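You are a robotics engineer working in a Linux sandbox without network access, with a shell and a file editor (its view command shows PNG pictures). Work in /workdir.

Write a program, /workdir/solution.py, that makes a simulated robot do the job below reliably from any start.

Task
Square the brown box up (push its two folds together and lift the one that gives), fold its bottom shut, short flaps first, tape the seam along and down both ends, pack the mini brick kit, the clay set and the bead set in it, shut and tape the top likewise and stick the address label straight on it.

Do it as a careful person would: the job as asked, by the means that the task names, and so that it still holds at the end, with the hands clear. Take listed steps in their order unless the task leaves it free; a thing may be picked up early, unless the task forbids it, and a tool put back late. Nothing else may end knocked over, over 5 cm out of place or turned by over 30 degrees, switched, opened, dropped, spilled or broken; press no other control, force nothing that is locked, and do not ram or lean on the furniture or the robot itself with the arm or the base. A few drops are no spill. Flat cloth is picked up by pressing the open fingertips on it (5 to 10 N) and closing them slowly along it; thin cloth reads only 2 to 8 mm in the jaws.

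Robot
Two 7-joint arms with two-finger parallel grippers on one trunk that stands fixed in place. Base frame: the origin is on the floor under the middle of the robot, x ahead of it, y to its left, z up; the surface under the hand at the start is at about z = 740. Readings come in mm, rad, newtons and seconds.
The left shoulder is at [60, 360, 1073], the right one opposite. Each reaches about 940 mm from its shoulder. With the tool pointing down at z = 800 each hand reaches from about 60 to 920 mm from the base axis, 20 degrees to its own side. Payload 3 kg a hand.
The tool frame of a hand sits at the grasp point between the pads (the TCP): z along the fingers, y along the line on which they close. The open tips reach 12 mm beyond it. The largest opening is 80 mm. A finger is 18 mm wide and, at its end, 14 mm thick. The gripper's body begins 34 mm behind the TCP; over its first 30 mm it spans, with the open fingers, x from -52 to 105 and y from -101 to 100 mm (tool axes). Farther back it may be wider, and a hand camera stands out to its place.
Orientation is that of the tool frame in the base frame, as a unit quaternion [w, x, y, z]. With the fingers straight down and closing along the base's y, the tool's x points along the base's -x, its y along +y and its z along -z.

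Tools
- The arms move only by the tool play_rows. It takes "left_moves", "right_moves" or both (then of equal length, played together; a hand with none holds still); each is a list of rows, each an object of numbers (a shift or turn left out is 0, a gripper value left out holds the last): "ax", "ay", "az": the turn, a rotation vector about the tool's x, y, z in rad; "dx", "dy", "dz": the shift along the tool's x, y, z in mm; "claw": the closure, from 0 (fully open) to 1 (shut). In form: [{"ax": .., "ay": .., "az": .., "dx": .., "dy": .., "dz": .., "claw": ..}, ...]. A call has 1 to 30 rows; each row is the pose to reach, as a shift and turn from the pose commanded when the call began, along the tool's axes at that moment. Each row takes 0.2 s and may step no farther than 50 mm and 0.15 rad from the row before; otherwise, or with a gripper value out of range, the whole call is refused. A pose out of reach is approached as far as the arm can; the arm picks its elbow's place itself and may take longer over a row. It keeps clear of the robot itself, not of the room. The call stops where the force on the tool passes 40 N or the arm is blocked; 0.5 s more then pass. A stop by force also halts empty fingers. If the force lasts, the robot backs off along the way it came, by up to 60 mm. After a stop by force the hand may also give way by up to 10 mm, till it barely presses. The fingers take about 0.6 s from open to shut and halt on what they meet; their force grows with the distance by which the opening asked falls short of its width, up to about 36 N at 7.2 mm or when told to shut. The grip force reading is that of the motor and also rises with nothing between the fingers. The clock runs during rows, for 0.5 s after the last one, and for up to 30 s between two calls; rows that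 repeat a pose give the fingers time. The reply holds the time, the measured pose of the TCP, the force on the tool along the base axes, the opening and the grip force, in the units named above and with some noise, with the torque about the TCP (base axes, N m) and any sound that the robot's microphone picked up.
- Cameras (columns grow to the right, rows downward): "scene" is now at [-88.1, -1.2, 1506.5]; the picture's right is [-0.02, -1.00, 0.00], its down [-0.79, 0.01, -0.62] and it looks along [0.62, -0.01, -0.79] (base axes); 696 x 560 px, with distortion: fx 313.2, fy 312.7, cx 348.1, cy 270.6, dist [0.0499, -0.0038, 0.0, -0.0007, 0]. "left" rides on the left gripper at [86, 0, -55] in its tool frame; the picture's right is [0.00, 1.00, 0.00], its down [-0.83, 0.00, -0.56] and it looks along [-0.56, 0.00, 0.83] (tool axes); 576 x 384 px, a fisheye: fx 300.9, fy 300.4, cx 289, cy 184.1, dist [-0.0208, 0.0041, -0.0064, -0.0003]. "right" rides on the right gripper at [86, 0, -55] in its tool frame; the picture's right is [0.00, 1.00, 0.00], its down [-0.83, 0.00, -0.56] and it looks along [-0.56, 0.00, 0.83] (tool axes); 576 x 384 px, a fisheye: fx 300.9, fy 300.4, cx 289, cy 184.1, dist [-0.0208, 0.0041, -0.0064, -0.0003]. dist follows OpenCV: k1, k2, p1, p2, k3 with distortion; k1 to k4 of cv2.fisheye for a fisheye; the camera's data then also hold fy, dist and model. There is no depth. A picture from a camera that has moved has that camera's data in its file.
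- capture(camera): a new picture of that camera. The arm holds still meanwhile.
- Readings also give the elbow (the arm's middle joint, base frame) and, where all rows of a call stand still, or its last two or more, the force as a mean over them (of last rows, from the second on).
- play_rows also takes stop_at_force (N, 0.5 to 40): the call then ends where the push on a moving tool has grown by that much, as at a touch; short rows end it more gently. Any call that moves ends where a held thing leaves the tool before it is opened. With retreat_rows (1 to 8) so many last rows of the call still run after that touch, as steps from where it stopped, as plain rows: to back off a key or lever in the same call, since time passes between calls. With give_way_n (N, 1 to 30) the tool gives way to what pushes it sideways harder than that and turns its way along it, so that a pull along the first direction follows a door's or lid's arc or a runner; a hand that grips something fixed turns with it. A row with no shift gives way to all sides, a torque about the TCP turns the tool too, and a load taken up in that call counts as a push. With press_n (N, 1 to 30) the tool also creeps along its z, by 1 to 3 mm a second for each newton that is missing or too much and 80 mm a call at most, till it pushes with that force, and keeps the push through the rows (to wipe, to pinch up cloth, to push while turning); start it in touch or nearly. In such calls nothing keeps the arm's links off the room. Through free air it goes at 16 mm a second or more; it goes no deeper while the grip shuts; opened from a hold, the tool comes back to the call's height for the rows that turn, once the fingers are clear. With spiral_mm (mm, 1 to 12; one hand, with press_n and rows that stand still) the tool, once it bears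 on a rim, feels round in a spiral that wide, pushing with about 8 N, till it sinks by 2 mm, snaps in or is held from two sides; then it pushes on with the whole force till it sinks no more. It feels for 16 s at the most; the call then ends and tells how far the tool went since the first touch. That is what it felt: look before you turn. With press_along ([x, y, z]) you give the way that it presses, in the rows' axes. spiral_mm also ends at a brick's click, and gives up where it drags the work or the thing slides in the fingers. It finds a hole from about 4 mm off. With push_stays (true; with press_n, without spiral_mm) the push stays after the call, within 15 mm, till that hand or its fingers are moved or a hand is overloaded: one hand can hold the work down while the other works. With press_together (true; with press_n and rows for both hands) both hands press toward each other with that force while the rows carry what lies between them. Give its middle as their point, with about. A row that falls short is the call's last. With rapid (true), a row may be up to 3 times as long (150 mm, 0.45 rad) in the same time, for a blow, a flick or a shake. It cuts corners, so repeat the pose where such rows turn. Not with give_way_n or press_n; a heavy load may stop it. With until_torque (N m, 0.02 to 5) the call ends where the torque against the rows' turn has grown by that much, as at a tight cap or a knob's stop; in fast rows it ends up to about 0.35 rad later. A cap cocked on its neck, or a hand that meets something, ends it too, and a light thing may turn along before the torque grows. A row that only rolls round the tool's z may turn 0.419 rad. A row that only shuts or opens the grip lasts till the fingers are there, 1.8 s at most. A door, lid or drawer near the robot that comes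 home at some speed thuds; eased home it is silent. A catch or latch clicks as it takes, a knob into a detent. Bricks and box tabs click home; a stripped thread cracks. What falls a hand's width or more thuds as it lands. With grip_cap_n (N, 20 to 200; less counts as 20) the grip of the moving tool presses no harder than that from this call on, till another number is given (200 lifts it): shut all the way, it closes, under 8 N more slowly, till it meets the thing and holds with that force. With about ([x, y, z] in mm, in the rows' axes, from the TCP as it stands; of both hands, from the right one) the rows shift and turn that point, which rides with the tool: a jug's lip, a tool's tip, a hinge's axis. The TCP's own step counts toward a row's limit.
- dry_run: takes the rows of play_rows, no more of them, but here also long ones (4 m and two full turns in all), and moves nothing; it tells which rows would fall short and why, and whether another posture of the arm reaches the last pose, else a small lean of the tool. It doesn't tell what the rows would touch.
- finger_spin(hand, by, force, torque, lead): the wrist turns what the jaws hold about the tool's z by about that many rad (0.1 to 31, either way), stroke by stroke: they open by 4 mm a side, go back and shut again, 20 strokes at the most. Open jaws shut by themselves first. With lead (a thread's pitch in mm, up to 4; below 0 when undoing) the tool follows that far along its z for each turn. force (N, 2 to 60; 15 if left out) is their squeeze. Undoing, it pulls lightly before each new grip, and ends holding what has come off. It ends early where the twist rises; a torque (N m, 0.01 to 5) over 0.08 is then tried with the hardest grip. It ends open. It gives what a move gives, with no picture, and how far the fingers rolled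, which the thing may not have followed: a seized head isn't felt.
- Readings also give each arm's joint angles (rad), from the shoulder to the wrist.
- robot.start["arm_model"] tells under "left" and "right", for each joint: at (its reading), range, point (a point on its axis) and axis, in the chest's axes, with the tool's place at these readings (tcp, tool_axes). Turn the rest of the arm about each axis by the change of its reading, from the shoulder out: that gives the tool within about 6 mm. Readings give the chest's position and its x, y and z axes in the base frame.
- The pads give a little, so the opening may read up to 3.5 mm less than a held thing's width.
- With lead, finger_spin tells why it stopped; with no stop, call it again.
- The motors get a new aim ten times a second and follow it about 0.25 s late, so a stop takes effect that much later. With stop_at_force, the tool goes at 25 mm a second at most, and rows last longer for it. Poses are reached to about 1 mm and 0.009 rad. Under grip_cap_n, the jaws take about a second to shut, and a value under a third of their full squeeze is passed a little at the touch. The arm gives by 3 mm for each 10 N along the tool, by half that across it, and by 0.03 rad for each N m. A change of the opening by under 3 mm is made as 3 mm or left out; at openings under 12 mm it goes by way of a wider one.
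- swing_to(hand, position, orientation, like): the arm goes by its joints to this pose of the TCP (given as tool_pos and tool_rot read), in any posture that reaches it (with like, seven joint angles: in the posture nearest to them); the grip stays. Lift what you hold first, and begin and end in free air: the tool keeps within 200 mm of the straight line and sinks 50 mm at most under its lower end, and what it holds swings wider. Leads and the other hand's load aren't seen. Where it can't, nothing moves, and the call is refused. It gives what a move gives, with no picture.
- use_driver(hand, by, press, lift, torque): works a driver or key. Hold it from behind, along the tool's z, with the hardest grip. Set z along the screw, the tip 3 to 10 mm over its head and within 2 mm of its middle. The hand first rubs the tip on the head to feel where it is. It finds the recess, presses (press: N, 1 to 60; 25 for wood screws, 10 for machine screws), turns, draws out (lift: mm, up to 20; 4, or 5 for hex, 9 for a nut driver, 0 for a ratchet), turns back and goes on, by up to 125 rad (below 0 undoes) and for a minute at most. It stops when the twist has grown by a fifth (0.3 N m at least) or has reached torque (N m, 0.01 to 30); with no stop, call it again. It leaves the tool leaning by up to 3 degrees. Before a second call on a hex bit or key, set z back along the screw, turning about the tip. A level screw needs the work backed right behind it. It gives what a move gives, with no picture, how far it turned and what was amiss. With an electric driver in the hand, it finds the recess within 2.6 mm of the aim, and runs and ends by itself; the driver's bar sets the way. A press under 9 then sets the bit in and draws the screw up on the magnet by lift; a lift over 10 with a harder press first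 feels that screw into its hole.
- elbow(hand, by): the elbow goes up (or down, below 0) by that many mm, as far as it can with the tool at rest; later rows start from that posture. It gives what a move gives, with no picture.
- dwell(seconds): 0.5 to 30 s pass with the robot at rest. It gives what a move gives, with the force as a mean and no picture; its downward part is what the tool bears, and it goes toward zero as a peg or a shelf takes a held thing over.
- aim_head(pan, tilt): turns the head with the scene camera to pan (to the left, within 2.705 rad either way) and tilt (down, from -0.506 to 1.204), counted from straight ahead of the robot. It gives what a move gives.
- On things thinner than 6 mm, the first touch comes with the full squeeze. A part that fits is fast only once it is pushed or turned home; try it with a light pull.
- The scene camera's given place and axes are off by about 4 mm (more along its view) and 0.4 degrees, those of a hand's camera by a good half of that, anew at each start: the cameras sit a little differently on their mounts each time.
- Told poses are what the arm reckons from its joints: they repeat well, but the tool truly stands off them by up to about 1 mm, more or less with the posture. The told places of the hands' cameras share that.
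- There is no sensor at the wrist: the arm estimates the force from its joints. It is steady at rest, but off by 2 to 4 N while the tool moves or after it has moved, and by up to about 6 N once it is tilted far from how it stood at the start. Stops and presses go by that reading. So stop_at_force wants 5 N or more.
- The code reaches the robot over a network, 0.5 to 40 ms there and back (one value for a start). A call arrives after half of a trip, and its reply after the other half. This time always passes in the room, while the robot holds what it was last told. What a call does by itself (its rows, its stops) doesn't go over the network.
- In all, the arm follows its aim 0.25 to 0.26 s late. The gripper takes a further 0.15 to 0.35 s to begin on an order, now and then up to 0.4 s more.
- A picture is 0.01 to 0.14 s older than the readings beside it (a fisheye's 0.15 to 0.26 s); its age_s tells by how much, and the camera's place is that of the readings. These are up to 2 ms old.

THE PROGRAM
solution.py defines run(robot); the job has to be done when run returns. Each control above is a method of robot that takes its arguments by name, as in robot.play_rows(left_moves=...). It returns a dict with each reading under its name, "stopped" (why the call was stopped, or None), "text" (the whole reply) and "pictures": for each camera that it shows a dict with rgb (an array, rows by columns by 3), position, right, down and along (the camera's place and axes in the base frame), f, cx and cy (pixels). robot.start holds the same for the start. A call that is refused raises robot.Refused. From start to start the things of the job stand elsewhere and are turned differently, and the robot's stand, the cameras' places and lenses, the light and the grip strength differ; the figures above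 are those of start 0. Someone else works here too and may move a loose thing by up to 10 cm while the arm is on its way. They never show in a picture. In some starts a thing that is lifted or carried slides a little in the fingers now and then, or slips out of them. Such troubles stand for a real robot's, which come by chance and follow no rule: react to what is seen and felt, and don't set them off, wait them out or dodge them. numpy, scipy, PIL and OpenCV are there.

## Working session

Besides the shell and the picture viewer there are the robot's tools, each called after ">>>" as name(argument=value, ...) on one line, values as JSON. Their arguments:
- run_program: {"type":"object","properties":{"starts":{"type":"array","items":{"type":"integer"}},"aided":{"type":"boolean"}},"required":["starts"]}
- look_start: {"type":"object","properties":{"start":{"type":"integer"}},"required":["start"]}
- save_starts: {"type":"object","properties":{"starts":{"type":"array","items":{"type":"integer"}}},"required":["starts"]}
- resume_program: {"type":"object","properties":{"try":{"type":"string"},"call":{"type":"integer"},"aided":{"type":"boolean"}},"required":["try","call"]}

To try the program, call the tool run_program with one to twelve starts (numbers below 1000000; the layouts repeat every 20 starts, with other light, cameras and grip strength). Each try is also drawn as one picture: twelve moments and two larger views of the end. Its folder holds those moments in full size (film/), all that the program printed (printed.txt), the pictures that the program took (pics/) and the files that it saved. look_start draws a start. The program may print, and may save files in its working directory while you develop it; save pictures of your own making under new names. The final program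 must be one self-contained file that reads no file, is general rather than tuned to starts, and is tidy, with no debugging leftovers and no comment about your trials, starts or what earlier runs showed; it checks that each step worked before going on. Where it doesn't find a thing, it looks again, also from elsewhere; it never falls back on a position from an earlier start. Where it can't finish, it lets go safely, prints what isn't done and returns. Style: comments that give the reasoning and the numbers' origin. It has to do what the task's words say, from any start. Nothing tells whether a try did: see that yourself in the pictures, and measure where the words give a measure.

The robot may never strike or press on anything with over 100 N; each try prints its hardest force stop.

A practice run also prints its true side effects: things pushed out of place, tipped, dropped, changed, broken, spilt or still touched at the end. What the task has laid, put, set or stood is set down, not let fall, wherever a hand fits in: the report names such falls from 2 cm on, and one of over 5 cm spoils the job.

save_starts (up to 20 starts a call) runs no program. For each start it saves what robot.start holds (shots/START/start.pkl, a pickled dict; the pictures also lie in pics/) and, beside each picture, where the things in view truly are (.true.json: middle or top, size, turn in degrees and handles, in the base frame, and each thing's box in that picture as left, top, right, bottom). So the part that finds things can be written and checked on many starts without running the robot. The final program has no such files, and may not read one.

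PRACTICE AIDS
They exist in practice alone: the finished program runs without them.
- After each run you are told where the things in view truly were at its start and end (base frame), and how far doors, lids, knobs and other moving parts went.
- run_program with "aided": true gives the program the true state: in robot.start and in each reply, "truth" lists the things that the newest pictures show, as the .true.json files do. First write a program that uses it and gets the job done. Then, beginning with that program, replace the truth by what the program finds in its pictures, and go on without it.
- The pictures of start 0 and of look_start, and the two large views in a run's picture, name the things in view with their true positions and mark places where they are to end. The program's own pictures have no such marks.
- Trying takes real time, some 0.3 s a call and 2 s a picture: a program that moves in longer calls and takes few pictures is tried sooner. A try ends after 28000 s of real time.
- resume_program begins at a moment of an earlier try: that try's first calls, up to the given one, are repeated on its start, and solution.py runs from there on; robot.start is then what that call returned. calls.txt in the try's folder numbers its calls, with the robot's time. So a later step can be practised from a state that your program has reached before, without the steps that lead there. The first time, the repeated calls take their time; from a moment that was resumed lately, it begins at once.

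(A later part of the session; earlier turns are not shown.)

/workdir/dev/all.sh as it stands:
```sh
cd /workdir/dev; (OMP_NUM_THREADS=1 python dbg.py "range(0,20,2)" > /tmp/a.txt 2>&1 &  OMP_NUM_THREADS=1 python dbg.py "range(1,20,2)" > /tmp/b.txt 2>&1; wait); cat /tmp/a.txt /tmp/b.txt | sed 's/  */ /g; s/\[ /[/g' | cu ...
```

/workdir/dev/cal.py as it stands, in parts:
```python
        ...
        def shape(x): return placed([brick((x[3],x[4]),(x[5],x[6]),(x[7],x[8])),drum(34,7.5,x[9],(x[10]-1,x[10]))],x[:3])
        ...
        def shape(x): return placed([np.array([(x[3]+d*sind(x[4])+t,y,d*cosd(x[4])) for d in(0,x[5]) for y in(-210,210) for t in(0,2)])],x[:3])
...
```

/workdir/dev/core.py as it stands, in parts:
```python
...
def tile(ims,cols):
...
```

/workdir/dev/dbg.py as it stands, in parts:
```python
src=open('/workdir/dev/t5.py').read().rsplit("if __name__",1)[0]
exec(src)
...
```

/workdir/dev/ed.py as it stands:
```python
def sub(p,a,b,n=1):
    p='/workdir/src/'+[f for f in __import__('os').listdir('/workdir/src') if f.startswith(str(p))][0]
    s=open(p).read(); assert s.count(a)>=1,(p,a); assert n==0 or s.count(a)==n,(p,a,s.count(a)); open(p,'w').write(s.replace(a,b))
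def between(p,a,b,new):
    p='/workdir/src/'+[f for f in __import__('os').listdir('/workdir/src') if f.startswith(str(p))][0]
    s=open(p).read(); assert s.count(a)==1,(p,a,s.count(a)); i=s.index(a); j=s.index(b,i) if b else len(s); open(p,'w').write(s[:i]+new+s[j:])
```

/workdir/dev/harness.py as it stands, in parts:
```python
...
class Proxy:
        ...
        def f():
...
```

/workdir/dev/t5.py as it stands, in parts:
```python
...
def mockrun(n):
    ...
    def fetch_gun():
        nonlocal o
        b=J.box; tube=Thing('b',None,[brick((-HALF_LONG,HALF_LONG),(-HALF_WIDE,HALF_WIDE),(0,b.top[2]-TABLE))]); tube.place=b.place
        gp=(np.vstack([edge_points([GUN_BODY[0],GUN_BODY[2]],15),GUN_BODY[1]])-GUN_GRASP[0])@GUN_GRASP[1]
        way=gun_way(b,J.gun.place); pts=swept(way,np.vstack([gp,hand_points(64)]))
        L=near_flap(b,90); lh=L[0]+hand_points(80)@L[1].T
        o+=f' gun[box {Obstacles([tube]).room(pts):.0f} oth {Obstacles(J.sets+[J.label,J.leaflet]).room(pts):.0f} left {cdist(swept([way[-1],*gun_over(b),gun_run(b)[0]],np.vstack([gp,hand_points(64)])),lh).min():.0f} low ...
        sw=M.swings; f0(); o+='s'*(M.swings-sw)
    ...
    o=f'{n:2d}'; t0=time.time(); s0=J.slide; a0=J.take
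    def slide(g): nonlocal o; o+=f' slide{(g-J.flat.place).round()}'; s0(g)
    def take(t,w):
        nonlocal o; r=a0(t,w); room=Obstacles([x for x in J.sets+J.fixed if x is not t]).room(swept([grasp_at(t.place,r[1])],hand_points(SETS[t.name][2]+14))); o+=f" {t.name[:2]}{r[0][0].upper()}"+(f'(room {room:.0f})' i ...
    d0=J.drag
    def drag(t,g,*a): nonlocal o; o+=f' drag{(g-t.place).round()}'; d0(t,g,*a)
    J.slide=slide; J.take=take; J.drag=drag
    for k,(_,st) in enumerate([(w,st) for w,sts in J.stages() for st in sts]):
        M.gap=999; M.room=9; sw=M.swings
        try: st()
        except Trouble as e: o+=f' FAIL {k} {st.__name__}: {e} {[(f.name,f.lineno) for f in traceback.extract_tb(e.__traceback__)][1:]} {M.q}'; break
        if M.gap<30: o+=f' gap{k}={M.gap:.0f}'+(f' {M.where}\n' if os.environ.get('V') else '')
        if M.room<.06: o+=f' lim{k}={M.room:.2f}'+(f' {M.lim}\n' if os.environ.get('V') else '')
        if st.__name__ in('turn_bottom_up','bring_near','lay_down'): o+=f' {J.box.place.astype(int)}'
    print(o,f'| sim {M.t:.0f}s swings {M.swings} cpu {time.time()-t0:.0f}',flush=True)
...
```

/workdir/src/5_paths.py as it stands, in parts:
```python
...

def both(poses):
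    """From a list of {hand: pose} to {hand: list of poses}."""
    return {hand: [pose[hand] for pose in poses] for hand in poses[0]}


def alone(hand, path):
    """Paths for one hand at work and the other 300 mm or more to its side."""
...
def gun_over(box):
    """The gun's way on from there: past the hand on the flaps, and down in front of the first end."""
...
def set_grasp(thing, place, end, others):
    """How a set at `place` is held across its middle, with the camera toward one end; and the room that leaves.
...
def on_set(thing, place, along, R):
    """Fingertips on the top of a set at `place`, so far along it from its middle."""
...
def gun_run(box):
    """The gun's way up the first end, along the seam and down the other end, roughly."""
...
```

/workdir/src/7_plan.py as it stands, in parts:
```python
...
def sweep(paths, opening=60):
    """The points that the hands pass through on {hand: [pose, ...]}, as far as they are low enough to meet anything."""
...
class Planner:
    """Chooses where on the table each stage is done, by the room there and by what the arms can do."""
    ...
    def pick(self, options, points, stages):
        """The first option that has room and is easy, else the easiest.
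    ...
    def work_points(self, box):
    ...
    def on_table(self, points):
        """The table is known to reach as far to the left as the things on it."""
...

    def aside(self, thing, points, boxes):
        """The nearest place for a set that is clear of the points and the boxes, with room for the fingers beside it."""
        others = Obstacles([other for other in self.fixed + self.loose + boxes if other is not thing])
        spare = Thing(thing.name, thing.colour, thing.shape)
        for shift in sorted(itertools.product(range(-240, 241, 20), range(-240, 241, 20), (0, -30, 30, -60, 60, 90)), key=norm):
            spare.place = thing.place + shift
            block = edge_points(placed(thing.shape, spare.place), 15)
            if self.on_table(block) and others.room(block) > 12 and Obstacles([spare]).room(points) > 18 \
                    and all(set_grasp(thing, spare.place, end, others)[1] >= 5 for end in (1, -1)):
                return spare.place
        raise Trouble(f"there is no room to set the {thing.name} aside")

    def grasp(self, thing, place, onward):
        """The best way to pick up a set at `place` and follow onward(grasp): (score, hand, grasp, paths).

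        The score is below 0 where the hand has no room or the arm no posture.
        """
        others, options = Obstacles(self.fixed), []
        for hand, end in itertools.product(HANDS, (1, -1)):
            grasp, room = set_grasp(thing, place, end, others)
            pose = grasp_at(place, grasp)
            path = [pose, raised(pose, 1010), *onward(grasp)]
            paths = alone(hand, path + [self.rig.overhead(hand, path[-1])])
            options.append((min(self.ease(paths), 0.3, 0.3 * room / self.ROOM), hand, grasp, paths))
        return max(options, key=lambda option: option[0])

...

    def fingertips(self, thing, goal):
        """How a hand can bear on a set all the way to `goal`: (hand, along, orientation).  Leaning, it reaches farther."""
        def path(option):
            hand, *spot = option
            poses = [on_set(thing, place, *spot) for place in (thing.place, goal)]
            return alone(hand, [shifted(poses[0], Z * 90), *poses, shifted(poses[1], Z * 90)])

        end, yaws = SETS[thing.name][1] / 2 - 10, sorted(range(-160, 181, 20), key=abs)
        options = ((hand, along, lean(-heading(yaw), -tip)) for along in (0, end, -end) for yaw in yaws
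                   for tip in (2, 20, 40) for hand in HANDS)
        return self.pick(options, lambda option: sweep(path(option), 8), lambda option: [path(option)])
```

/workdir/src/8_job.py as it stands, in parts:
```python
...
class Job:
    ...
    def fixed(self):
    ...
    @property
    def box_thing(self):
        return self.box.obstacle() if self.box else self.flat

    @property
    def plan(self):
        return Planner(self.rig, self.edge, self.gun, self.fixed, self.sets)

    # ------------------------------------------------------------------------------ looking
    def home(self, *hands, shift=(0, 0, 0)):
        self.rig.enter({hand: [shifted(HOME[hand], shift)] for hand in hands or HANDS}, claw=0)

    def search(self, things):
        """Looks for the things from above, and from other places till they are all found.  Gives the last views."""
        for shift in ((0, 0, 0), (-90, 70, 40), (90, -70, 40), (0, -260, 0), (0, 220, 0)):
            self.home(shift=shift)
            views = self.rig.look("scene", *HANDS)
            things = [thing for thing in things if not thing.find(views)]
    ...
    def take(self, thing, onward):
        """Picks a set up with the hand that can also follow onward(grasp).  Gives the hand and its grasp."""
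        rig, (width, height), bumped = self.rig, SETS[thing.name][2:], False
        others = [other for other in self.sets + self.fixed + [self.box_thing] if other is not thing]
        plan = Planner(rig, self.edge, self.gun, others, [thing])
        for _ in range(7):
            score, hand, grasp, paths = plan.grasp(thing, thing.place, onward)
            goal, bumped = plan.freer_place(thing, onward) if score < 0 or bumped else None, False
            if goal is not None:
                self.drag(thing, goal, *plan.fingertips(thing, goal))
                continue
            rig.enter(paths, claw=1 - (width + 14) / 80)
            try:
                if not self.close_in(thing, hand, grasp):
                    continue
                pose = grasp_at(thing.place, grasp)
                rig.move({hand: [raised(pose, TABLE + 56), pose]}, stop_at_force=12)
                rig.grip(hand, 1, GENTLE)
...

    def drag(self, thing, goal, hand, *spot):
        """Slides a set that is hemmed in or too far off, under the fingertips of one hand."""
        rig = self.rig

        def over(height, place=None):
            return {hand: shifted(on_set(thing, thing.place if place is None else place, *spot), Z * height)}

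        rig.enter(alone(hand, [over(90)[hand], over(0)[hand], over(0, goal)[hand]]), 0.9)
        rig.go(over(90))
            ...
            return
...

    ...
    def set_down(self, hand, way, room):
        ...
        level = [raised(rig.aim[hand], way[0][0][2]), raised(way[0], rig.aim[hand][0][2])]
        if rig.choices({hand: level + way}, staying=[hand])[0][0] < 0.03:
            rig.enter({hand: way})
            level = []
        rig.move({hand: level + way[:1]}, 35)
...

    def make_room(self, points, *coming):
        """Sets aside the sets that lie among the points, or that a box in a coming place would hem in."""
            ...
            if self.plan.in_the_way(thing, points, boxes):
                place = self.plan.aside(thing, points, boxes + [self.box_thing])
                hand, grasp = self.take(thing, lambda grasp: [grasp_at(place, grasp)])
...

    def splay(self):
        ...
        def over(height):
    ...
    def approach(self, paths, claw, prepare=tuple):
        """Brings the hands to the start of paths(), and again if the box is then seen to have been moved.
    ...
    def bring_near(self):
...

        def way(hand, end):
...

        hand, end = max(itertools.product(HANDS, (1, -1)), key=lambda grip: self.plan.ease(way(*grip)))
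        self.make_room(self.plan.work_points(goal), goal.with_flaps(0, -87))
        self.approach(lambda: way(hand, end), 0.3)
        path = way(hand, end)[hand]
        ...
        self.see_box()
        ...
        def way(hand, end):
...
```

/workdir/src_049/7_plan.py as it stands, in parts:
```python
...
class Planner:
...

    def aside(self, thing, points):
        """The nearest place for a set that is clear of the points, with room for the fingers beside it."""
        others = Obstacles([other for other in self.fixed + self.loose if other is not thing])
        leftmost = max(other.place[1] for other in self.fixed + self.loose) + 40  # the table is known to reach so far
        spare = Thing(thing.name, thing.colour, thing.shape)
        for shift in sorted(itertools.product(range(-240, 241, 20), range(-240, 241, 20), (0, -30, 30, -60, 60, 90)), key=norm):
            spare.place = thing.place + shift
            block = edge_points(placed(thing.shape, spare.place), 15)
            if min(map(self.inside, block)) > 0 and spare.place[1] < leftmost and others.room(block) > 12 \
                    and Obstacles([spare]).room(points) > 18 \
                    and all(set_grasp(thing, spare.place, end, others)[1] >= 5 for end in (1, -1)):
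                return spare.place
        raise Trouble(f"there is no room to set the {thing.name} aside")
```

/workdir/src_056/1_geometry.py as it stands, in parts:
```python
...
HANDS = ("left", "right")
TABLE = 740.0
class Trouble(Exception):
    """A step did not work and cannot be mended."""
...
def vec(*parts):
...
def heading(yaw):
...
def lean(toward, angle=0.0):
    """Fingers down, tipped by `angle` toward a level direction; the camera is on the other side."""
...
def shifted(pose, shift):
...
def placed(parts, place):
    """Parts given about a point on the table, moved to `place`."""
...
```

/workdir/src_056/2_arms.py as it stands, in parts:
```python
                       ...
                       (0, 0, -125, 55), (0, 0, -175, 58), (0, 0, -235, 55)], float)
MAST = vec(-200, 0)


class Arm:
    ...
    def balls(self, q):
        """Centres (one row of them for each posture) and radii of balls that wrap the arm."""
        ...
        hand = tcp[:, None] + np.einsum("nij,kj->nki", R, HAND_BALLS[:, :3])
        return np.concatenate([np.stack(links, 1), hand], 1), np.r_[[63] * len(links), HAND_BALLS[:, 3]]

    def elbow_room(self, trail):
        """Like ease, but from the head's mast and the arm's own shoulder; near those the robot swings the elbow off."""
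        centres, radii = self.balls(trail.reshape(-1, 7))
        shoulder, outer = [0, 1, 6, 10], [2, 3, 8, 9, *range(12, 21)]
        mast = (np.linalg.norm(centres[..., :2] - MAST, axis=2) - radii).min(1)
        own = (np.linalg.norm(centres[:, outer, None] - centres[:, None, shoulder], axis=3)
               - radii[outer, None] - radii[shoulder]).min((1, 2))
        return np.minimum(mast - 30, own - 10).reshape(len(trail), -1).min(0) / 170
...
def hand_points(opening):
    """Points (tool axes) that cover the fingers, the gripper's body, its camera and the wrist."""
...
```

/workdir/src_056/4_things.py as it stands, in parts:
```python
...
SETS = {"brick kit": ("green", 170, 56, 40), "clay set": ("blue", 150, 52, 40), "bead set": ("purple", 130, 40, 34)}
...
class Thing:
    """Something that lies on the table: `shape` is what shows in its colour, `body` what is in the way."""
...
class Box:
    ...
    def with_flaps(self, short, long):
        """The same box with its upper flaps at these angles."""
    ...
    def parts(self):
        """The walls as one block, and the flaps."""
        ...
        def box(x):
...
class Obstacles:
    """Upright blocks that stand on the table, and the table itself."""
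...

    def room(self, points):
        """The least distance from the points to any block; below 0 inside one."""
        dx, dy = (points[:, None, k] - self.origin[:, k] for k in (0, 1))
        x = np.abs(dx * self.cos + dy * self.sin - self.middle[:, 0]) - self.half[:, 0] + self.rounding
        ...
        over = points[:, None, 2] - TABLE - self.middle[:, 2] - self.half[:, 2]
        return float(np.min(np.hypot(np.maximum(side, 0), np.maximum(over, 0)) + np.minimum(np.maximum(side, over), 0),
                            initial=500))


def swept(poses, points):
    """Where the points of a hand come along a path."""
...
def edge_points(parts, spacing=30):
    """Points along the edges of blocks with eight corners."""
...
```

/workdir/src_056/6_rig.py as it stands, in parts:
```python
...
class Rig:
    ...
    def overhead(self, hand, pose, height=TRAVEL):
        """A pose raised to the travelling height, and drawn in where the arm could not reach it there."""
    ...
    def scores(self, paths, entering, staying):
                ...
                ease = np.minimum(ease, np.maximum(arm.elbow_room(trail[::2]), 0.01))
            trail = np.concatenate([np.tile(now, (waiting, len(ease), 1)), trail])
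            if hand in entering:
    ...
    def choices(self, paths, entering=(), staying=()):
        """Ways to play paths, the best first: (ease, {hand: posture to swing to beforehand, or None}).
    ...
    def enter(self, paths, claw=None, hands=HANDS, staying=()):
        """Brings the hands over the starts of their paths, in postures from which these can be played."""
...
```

```bash
cd /workdir; PYTHONPATH=dev python - <<'E'
from ed import *
sub(4,'''    def room(self, points):
        """The least distance from the points to any block; below 0 inside one."""
''','''    def distances(self, points):
        """How far each point is from the nearest block; below 0 inside one."""
''')
sub(4,'''        return float(np.min(np.hypot(np.maximum(side, 0), np.maximum(over, 0)) + np.minimum(np.maximum(side, over), 0),
                            initial=500))
''','''        outside, inside = np.hypot(np.maximum(side, 0), np.maximum(over, 0)), np.minimum(np.maximum(side, over), 0)
        return (outside + inside).min(1, initial=500)

    def room(self, points):
        return float(self.distances(points).min(initial=500))
''')
sub(2,'''    def elbow_room(self, trail):''','''    def wrist_room(self, trail, obstacles):
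        """Like ease, but from things on the table.  The wrist stands 88 mm off the hand's axis, as low as the flaps' tops."""
        centres = self.balls(trail.reshape(-1, 7))[0][:, FOREARM]
        return (obstacles.distances(centres.reshape(-1, 3)).reshape(*trail.shape[:2], -1).min((0, 2)) - LINK - 6) / 40

    def elbow_room(self, trail):''')
sub(2,'''MAST = vec(-200, 0)
''','''LINK = 63  # the radius of the balls that wrap the arm's links
SHOULDER, FOREARM = [0, 1, 6, 10], [2, 3, 8, 9, 12, 13]  # which of them wrap what
MAST = vec(-200, 0)
''')
sub(2,"np.r_[[63] * len(links)","np.r_[[LINK] * len(links)")
sub(2,'''        shoulder, outer = [0, 1, 6, 10], [2, 3, 8, 9, *range(12, 21)]
''','''        outer = FOREARM + list(range(14, 21))
''')
sub(2,'''centres[:, None, shoulder], axis=3)
               - radii[outer, None] - radii[shoulder])''','''centres[:, None, SHOULDER], axis=3)
               - radii[outer, None] - LINK)''')
sub(5,'''def both(poses):''','''class Among(dict):
    """Paths that reach down among obstacles, which the arms too have to keep off."""

    def __init__(self, obstacles, paths):
        super().__init__(paths)
        self.obstacles = obstacles


def both(poses):''')
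sub(6,'''            trail = np.concatenate([np.tile(now''','''            if isinstance(paths, Among) and hand in paths:
                ease = np.minimum(ease, np.maximum(arm.wrist_room(trail, paths.obstacles), -0.1))
            trail = np.concatenate([np.tile(now''')
sub(7,'''            paths = alone(hand, path + [self.rig.overhead(hand, path[-1])])
''','''            paths = Among(others, alone(hand, path + [self.rig.overhead(hand, path[-1])]))
''')
between(7,'    def aside(self, thing, points, boxes):','    def grasp(self','''    def aside(self, thing, points):
        """The nearest place for a set that is clear of the points, and from which it can be picked up again."""
        others, spare = Obstacles(self.fixed), Thing(thing.name, thing.colour, thing.shape)
        for shift in sorted(itertools.product(range(-240, 241, 20), range(-240, 241, 20), (0, -30, 30, -60, 60, 90)), key=norm):
            spare.place = thing.place + shift
            block = edge_points(placed(thing.shape, spare.place), 15)
            if self.on_table(block) and others.room(block) > 12 and Obstacles([spare]).room(points) > 18 \\
                    and all(set_grasp(thing, spare.place, end, others)[1] >= self.ROOM for end in (1, -1)) \\
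                    and self.grasp(thing, spare.place, lambda grasp: [])[0] > self.EASY:
                return spare.place
        raise Trouble(f"there is no room to set the {thing.name} aside")

''')
between(7,'    def fingertips(self',None,'''    def dragging(self, thing, goal, hand, *spot):
        poses = [on_set(thing, place, *spot) for place in (thing.place, goal)]
        return Among(Obstacles(self.fixed), alone(hand, [shifted(poses[0], Z * 90), *poses, shifted(poses[1], Z * 90)]))

    def fingertips(self, thing, goal):
        """How a hand can bear on a set all the way to `goal`: (hand, along, orientation).  Leaning, it reaches farther."""
        end, yaws = SETS[thing.name][1] / 2 - 10, sorted(range(-160, 181, 20), key=abs)
        options = ((hand, along, lean(-heading(yaw), -tip)) for along in (0, end, -end) for yaw in yaws
                   for tip in (2, 20, 40) for hand in HANDS)
        return self.pick(options, lambda option: sweep(self.dragging(thing, goal, *option), 8),
                         lambda option: [self.dragging(thing, goal, *option)])
''')
sub(8,'''    # ------------------------------------------------------------------------------ looking
''','''    def plan_for(self, thing, boxes=()):
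        """A planner for handling one thing, to which all others are fixed."""
        others = [other for other in [*self.sets, *self.fixed, self.box_thing, *boxes] if other is not thing]
        return Planner(self.rig, self.edge, self.gun, others, [thing])

    # ------------------------------------------------------------------------------ looking
''')
sub(8,'''        others = [other for other in self.sets + self.fixed + [self.box_thing] if other is not thing]
        plan = Planner(rig, self.edge, self.gun, others, [thing])
''','''        plan = self.plan_for(thing)
''')
sub(8,"self.drag(thing, goal, *plan.fingertips(thing, goal))","self.drag(thing, goal)")
sub(8,'''    def drag(self, thing, goal, hand, *spot):
        """Slides a set that is hemmed in or too far off, under the fingertips of one hand."""
        rig = self.rig
''','''    def drag(self, thing, goal):
        """Slides a set that is hemmed in or too far off, under the fingertips of one hand."""
        rig, plan = self.rig, self.plan_for(thing)
        hand, *spot = plan.fingertips(thing, goal)
''')
sub(8,"rig.enter(alone(hand, [over(90)[hand], over(0)[hand], over(0, goal)[hand]]), 0.9)","rig.enter(plan.dragging(thing, goal, hand, *spot), 0.9)")
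sub(8,'''        if rig.choices({hand: level + way}, staying=[hand])[0][0] < 0.03:
            rig.enter({hand: way})
''','''        box = Obstacles([self.box_thing])
        if rig.choices(Among(box, {hand: level + way + [pose]}), staying=[hand])[0][0] < 0.03:
            rig.enter(Among(box, {hand: way + [pose]}))
''')
sub(8,"self.plan.aside(thing, points, boxes + [self.box_thing])","self.plan_for(thing, boxes).aside(thing, points)")
sub(8,'''        self.make_room(self.plan.work_points(goal), goal.with_flaps(0, -87))
        self.approach(lambda: way(hand, end), 0.3)''','''        self.make_room(edge_points(goal.parts()), goal)
        self.approach(lambda: way(hand, end), 0.3)''')
sub(8,'''        rig = self.rig
        self.approach(lambda: both(splay(self.box)), 0.5)''','''        """Bends the long flaps right out, as the gripper's body is wider than the box."""
        rig = self.rig
        self.make_room(self.plan.work_points(self.box), self.box.with_flaps(0, -87))
        self.approach(lambda: both(splay(self.box)), 0.5)''')
E
python - <<'E'
s=open('/workdir/dev/t5.py').read()
s=s.replace("""    def drag(t,g,*a): nonlocal o; o+=f' drag{(g-t.place).round()}'; d0(t,g,*a)""","""    def drag(t,g,*a): nonlocal o; o+=f' drag{(g-t.place).round()}'; d0(t,g,*a)
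    p0=M.play_rows; wr=[99]
    def play(**k):
        r=p0(**k)
        if J.box and 'carry' not in ' '.join(f.name for f in traceback.extract_stack()):
            B=Obstacles([J.box_thing]); wr[0]=min(wr[0],*[B.room(M.arms[h].balls(M.q[h])[0][0,FOREARM])-63 for h in HANDS])
        return r
    M.play_rows=play""")
s=s.replace("M.gap=999; M.room=9; sw=M.swings\n","M.gap=999; M.room=9; sw=M.swings; wr[0]=99\n")
s=s.replace("        if M.gap<30:","        if wr[0]<8: o+=f' WRIST{k}={wr[0]:.0f}'\n        if M.gap<30:")
s=s.replace("""f' gun[box {Obstacles([tube]).room(pts):.0f} oth {Obstacles(J.sets+[J.label,J.leaflet]).room(pts):.0f} left {cdist(swept([way[-1],*gun_over(b),gun_run(b)[0]],np.vstack([gp,hand_points(64)])),lh).min():.0f} low {swept(gun_run(b),hand_points(22))[:,2].min()-TABLE:.0f}]'""","""' gun'""")
open('/workdir/dev/t5.py','w').write(s)
E
time bash dev/all.sh 2>&1 | cut -c1-260
```

```text
 0 [440 -180 68] guns [480 -220 90] [430 -150 68] clL(room 2) beR brL clL beR guns | sim 627s swings 18 cpu 20
 2 clL slide[-15. 30. 0.] [440 -180 68] guns [480 -140 90] [430 -150 68] brR clL beR guns | sim 641s swings 29 cpu 24
 4 [470 -180 68] guns [500 -240 90] [470 -120 68] brL clL beR gun | sim 584s swings 15 cpu 16
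 6 brR [440 -180 68] gun [460 -200 90] [430 -150 68] beR brR clR beL guns | sim 645s swings 27 cpu 22
 8 brL slide[-30. 0. 8.] [440 -180 68] guns [480 -180 90] [430 -150 68] brL clL beL guns | sim 634s swings 26 cpu 20
10 [440 -180 68] guns [480 -180 90] [430 -150 68] brL clL beL(room 3) guns | sim 595s swings 21 cpu 16
12 [440 -180 68] gun [460 -220 90] [430 -150 68] brL brL clL beR guns | sim 611s swings 23 cpu 19
14 [440 -180 68] guns [480 -160 90] [430 -150 68] brL clL beL(room 4) guns | sim 605s swings 23 cpu 17
16 slide[0. -15. 0.] [440 -180 68] guns [460 -180 90] [430 -150 68] beR brL clL beR guns | sim 629s swings 21 cpu 20
18 slide[-30. 15. 16.] [450 -210 68] gap6=20 gun [500 -300 110] [450 -240 54] brR clL beL guns | sim 608s swings 22 cpu 66
 1 [440 -180 68] guns [480 -140 90] [430 -150 68] brL clL beR guns | sim 587s swings 18 cpu 17
 3 slide[-15. 0. 0.] [420 -150 68] guns [480 -160 90] [420 -150 68] beL brR clL beL guns | sim 632s swings 23 cpu 27
 5 slide[0. 30. 0.] [440 -180 68] guns [460 -180 90] [440 -180 61] brL brL clL drag[-20. -20. 0.] beL guns | sim 642s swings 21 cpu 26
 7 [440 -180 68] guns [480 -200 90] [430 -150 68] brR clL beL guns | sim 587s swings 19 cpu 16
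 9 slide[0. -15. 8.] clL slide[0. 0. 8.] [430 -180 68] gap6=30 guns [480 -180 90] lim14=0.05 [410 -150 68] beL brR clL beL lim20=0.06 guns | sim 682s swings 31 cpu 36
11 [440 -180 68] guns [480 -180 90] [430 -150 68] beR brL clL beR guns | sim 628s swings 28 cpu 18
13 [440 -180 68] guns [480 -180 90] [430 -150 68] beR brL clL beR guns | sim 600s swings 19 cpu 18
15 [440 -180 68] guns [460 -160 90] drag[0. 40. 0.] beL [430 -150 68] beL brR drag[-20. -20. 0.] clR beL guns | sim 677s swings 28 cpu 22
17 slide[-15. -15. 0.] [440 -180 68] guns [480 -180 90] [430 -150 68] brL clL beR guns | sim 620s swings 26 cpu 18
19 [440 -180 68] guns [480 -180 90] [430 -150 68] brL clL drag[-20. -20. 0.] beR guns | sim 612s swings 22 cpu 17
real	3m59.678s
user	7m15.734s
sys	0m12.467s
```

```bash
cd /workdir; ls; wc -l src/*; cat dev/build.py
```

```text
dev
log.txt
m.png
m2.png
pics
runs
shots
solution.py
src
src_047
src_048
src_049
src_055
src_056
start0
   123 src/1_geometry.py
   135 src/2_arms.py
   176 src/3_vision.py
   261 src/4_things.py
   386 src/5_paths.py
   260 src/6_rig.py
   212 src/7_plan.py
   770 src/8_job.py
  2323 total
"""build.py [stop=K] [from=runs/NNN_startN:K] [extra=file] [final]"""
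import sys,glob,pickle,base64,os
a=dict((x.split('=')+[''])[:2] for x in sys.argv[1:])
s='\n\n'.join(open(f).read().rstrip('\n')+'\n' for f in sorted(glob.glob('/workdir/src/[1-9]_*.py')))
if 'final' not in a:
    res=None
    if 'from' in a:
        d,k=a['from'].split(':'); d=d if d.startswith('runs') else 'runs/'+d
        m=pickle.load(open(f'/workdir/{d}/marks.pkl','rb'))[int(k)]; m=pickle.dumps({**pickle.loads(m),**({'k':int(a['k'])} if 'k' in a else {})}); res=base64.b64encode(m).decode(); print('resume',d,'call',pickle.loads(m)['n'])
    s+=open('/workdir/dev/harness.py').read()+f"RESUME={res!r}\nSTOP={a.get('stop',99)}\nRETRY={a.get('retry',1)}\n"
    if 'extra' in a: s+=open(a['extra']).read()
compile(s,'solution.py','exec'); open('/workdir/solution.py','w').write(s); os.system('date +%T')
```

```bash
cd /workdir; cat src/1_geometry.py src/2_arms.py
```

```text
"""Square, close, tape, pack and label a cardboard box with two arms.

Lengths are mm, angles degrees (joints rad), forces N, all in the base frame.  A pose is a pair
(position, rotation matrix).  A place is (x, y, yaw) on the table.
"""
import contextlib
import itertools
import math
import re

import cv2
import numpy as np
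from scipy.spatial.distance import cdist
from scipy.spatial.transform import Rotation

X, Y, Z = np.eye(3)
HANDS = ("left", "right")
TABLE = 740.0


class Trouble(Exception):
    """A step did not work and cannot be mended."""


# ---------------------------------------------------------------------------------- geometry
def vec(*parts):
    return np.array(parts, float)


def norm(v):
    return float(np.linalg.norm(v))


def unit(v):
    return np.asarray(v, float) / norm(v)


def cosd(angle):
    return math.cos(math.radians(angle))


def sind(angle):
    return math.sin(math.radians(angle))


def wrap(angle, period=360):
    return (angle + period / 2) % period - period / 2


def apart(place, other):
    """How far two places differ, a degree counting as 2 mm."""
    return math.hypot(*(place - other)[:2], 2 * wrap(place[2] - other[2]))


def heading(yaw):
    return vec(cosd(yaw), sind(yaw), 0)


def yaw_of(v):
    return math.degrees(math.atan2(v[1], v[0]))


def turn(axis, angle):
    return Rotation.from_rotvec(unit(axis) * math.radians(angle)).as_matrix()


def rotvec(R):
    return Rotation.from_matrix(R).as_rotvec()


def lean(toward, angle=0.0):
    """Fingers down, tipped by `angle` toward a level direction; the camera is on the other side."""
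    z = toward * sind(angle) - Z * cosd(angle)
    x = -toward * cosd(angle) - Z * sind(angle)
    return np.column_stack([x, np.cross(z, x), z])


def put(point, R, spot):
    """The pose with orientation R in which `spot` (tool axes) is at `point`."""
    return point - R @ spot, R


def blend(a, b, share):
    return (a[0] + (b[0] - a[0]) * share,
            a[1] @ Rotation.from_rotvec(rotvec(a[1].T @ b[1]) * share).as_matrix())


def subdivide(paths, shift, swing):
    """Cuts the hands' paths into the same number of steps of at most `shift` mm and `swing` rad."""
    out = {hand: [path[0]] for hand, path in paths.items()}
    for ends in zip(*(zip(path, path[1:]) for path in paths.values())):
        n = max(1, math.ceil(max(max(norm(b[0] - a[0]) / shift, norm(rotvec(a[1].T @ b[1])) / swing)
                                 for a, b in ends) - 1e-6))
        for hand, (a, b) in zip(paths, ends):
            out[hand] += [blend(a, b, (k + 1) / n) for k in range(n)]
    return out


def raised(pose, height):
    return vec(pose[0][0], pose[0][1], max(pose[0][2], height)), pose[1]


def shifted(pose, shift):
    return pose[0] + shift, pose[1]


def brick(xs, ys, zs):
    """The corners of an axis-parallel block."""
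    return np.array(list(itertools.product(xs, ys, zs)), float)


def drum(x, y, radius, zs):
    """Corners that stand for an upright cylinder."""
    return np.array([(x + radius * cosd(a), y + radius * sind(a), z)
                     for a in range(0, 360, 15) for z in zs])


def placed(parts, place):
    """Parts given about a point on the table, moved to `place`."""
    R = turn(Z, place[2])
    return [part @ R.T + (place[0], place[1], TABLE) for part in parts]


# ---------------------------------------------------------------------------------- the arms
# Balls (x, y, z, radius; tool axes) that wrap the gripper's body, camera and wrist.
HAND_BALLS = np.array([(0, 70, -70, 38), (0, -70, -70, 38), (0, 0, -70, 46), (90, 0, -65, 22),
                       (0, 0, -125, 55), (0, 0, -175, 58), (0, 0, -235, 55)], float)
LINK = 63  # the radius of the balls that wrap the arm's links
SHOULDER, FOREARM = [0, 1, 6, 10], [2, 3, 8, 9, 12, 13]  # which of them wrap what
MAST = vec(-200, 0)


class Arm:
    """One arm's kinematics, for many postures at once.

    The robot follows rows with the least joint motion, so where a path takes the joints depends on
    the posture it starts from.  Playing the path here first shows which postures stay off the limits.
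    """

    def __init__(self, start, hand):
        model = start["arm_model"][hand]
        chest, origin = np.array(start["chest axes"]).T, np.array(start["chest position"])
        self.zero = np.array(model["at"])
        self.low, self.high = np.array(model["range"]).T
        self.points = np.array(model["point"]) @ chest.T + origin
        self.axes = np.array([unit(a) for a in model["axis"]]) @ chest.T
        self.tcp = chest @ model["tcp"] + origin
        self.tool = Rotation.from_matrix(chest @ np.array(model["tool_axes"]).T).as_matrix()
        self.cross = np.array([np.cross(np.eye(3), a) for a in self.axes])

    def forward(self, q):
        """TCP, tool axes, joint points and joint axes of the postures q."""
        angle = (q - self.zero)[..., None, None]
        turns = np.eye(3) + np.sin(angle) * self.cross + (1 - np.cos(angle)) * (self.cross @ self.cross)
        R = turns[:, 0]
        points, axes = [np.broadcast_to(self.points[0], (len(q), 3))], [R @ self.axes[0]]
        for j in range(1, 7):
            points.append(points[-1] + R @ (self.points[j] - self.points[j - 1]))
            axes.append(R @ self.axes[j])
            R = R @ turns[:, j]
        tcp = points[-1] + R @ (self.tcp - self.points[6])
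        return tcp, R @ self.tool, np.stack(points, 1), np.stack(axes, 1)

    def approach(self, q, pose, damping=1e-4):
        """One least-motion step toward a pose; also the miss (m or rad) before that step."""
        tcp, R, points, axes = self.forward(q)
        twist = pose[1] @ R.transpose(0, 2, 1)
        sine = (twist - twist.transpose(0, 2, 1))[:, (2, 0, 1), (1, 2, 0)] / 2
        size = np.linalg.norm(sine, axis=1) + 1e-12
        angle = np.arctan2(size, (np.trace(twist, axis1=1, axis2=2) - 1) / 2)
        miss = np.hstack([(pose[0] - tcp) / 1000, sine * (angle / size)[:, None]])
        jacobian_t = np.concatenate([np.cross(axes, tcp[:, None] - points) / 1000, axes], 2)
        gram = jacobian_t.transpose(0, 2, 1) @ jacobian_t + damping * np.eye(6)
        step = (jacobian_t @ np.linalg.solve(gram, miss[..., None]))[..., 0]
        step *= np.minimum(1, 0.5 / (np.abs(step).max(1, keepdims=True) + 1e-9))
        return np.clip(q + step, self.low, self.high), np.abs(miss).max(1)

    def postures(self, pose, tries=140):
        """A spread of the postures that reach a pose."""
        q = self.low + (self.high - self.low) * np.random.default_rng(0).uniform(0.1, 0.9, (tries, 7))
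        for k in range(28):
            q, miss = self.approach(q, pose, 1e-2 if k < 18 else 1e-5)
        found = np.zeros((0, 7))
        for posture in q[miss < 1e-3]:
            if (np.abs(found - posture).max(1) > 0.12).all():
                found = np.vstack([found, posture])
        return found

    def follow(self, q, poses):
        """Plays a path of short steps from the postures q.  Gives each one's ease and its postures along the way.

        Ease is the least distance (rad) to a joint limit; it is cut where joints race (near a
        singularity), where the elbow hangs low over the table and where the path is not reached.
        """
        ease, trail = np.full(len(q), 0.5), []
        for pose in poses:
            before = q
            for _ in range(2):
                q = self.approach(q, pose)[0]
            tcp, _, points, _ = self.forward(q)
            room = np.minimum(q - self.low, self.high - q)
            room[:, 3] = np.minimum(room[:, 3], q[:, 3] - 0.47)  # there the arm is straight
            room[:, 5] = np.minimum(room[:, 5], abs(q[:, 5]) - 0.1)  # past a straight wrist, postures are unforeseeable
            ease = np.minimum.reduce([ease, room.min(1), 0.75 - 1.5 * np.abs(q - before).max(1),
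                                      0.6 - np.linalg.norm(tcp - pose[0], axis=1) / 3, (points[:, 3, 2] - 1000) / 200])
            trail.append(q)
        return ease, np.array(trail)

    def balls(self, q):
        """Centres (one row of them for each posture) and radii of balls that wrap the arm."""
        tcp, R, points, axes = self.forward(q)
        shoulder, elbow, wrist = points[:, 1], points[:, 3], points[:, 5]
        back = axes[:, 4] * np.sign(((elbow - wrist) * axes[:, 4]).sum(1, keepdims=True))
        links = [shoulder - Z * 110, shoulder - Z * 220, wrist + back * 300, wrist + back * 210]
        links += [shoulder + (points[:, 2] - shoulder) * share for share in (0.35, 0.7)]
        for side in (1, -1):  # the joints' housings stand out along their axes
            links += [shoulder + side * 60 * axes[:, 1], elbow + side * 58 * axes[:, 3],
                      wrist + side * 35 * axes[:, 5], wrist + back * 105 + side * 35 * axes[:, 5]]
        hand = tcp[:, None] + np.einsum("nij,kj->nki", R, HAND_BALLS[:, :3])
        return np.concatenate([np.stack(links, 1), hand], 1), np.r_[[LINK] * len(links), HAND_BALLS[:, 3]]

    def wrist_room(self, trail, obstacles):
        """Like ease, but from things on the table.  The wrist stands 88 mm off the hand's axis, as low as the flaps' tops."""
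        centres = self.balls(trail.reshape(-1, 7))[0][:, FOREARM]
        return (obstacles.distances(centres.reshape(-1, 3)).reshape(*trail.shape[:2], -1).min((0, 2)) - LINK - 6) / 40

    def elbow_room(self, trail):
        """Like ease, but from the head's mast and the arm's own shoulder; near those the robot swings the elbow off."""
        centres, radii = self.balls(trail.reshape(-1, 7))
        outer = FOREARM + list(range(14, 21))
        mast = (np.linalg.norm(centres[..., :2] - MAST, axis=2) - radii).min(1)
        own = (np.linalg.norm(centres[:, outer, None] - centres[:, None, SHOULDER], axis=3)
               - radii[outer, None] - LINK).min((1, 2))
        return np.minimum(mast - 30, own - 10).reshape(len(trail), -1).min(0) / 170


def gaps(left, right):
    """The least distance between the arms for each pair of postures; centres are by (step, posture, ball)."""
    least = np.inf
    for a, b in zip(left[0], right[0]):
        spans = cdist(a.reshape(-1, 3), b.reshape(-1, 3)).reshape(*a.shape[:2], *b.shape[:2])
        least = np.minimum(least, (spans - left[1][:, None, None] - right[1]).min((1, 3)))
    return least


def hand_points(opening):
    """Points (tool axes) that cover the fingers, the gripper's body, its camera and the wrist."""
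    inner = opening / 2
    ring = np.array([(cosd(a), sind(a), 0) for a in range(0, 360, 30)])
    return np.vstack([
        brick((-9, 9), (-inner - 14, -inner, inner, inner + 14), (12, -5)),
        brick((-10, 10), (-inner - 25, inner + 25), (-25,)),
        brick((-25, 25), np.linspace(-101, 101, 7), (-37, -70, -105)),
        brick((-52,), (-16, 16), (-45, -85)),
        brick((50, 75, 105), (-12, 12), (-50, -80)),
        ring * 70 - Z * 130, ring * 62 - Z * 200, ring * 62 - Z * 270])
```

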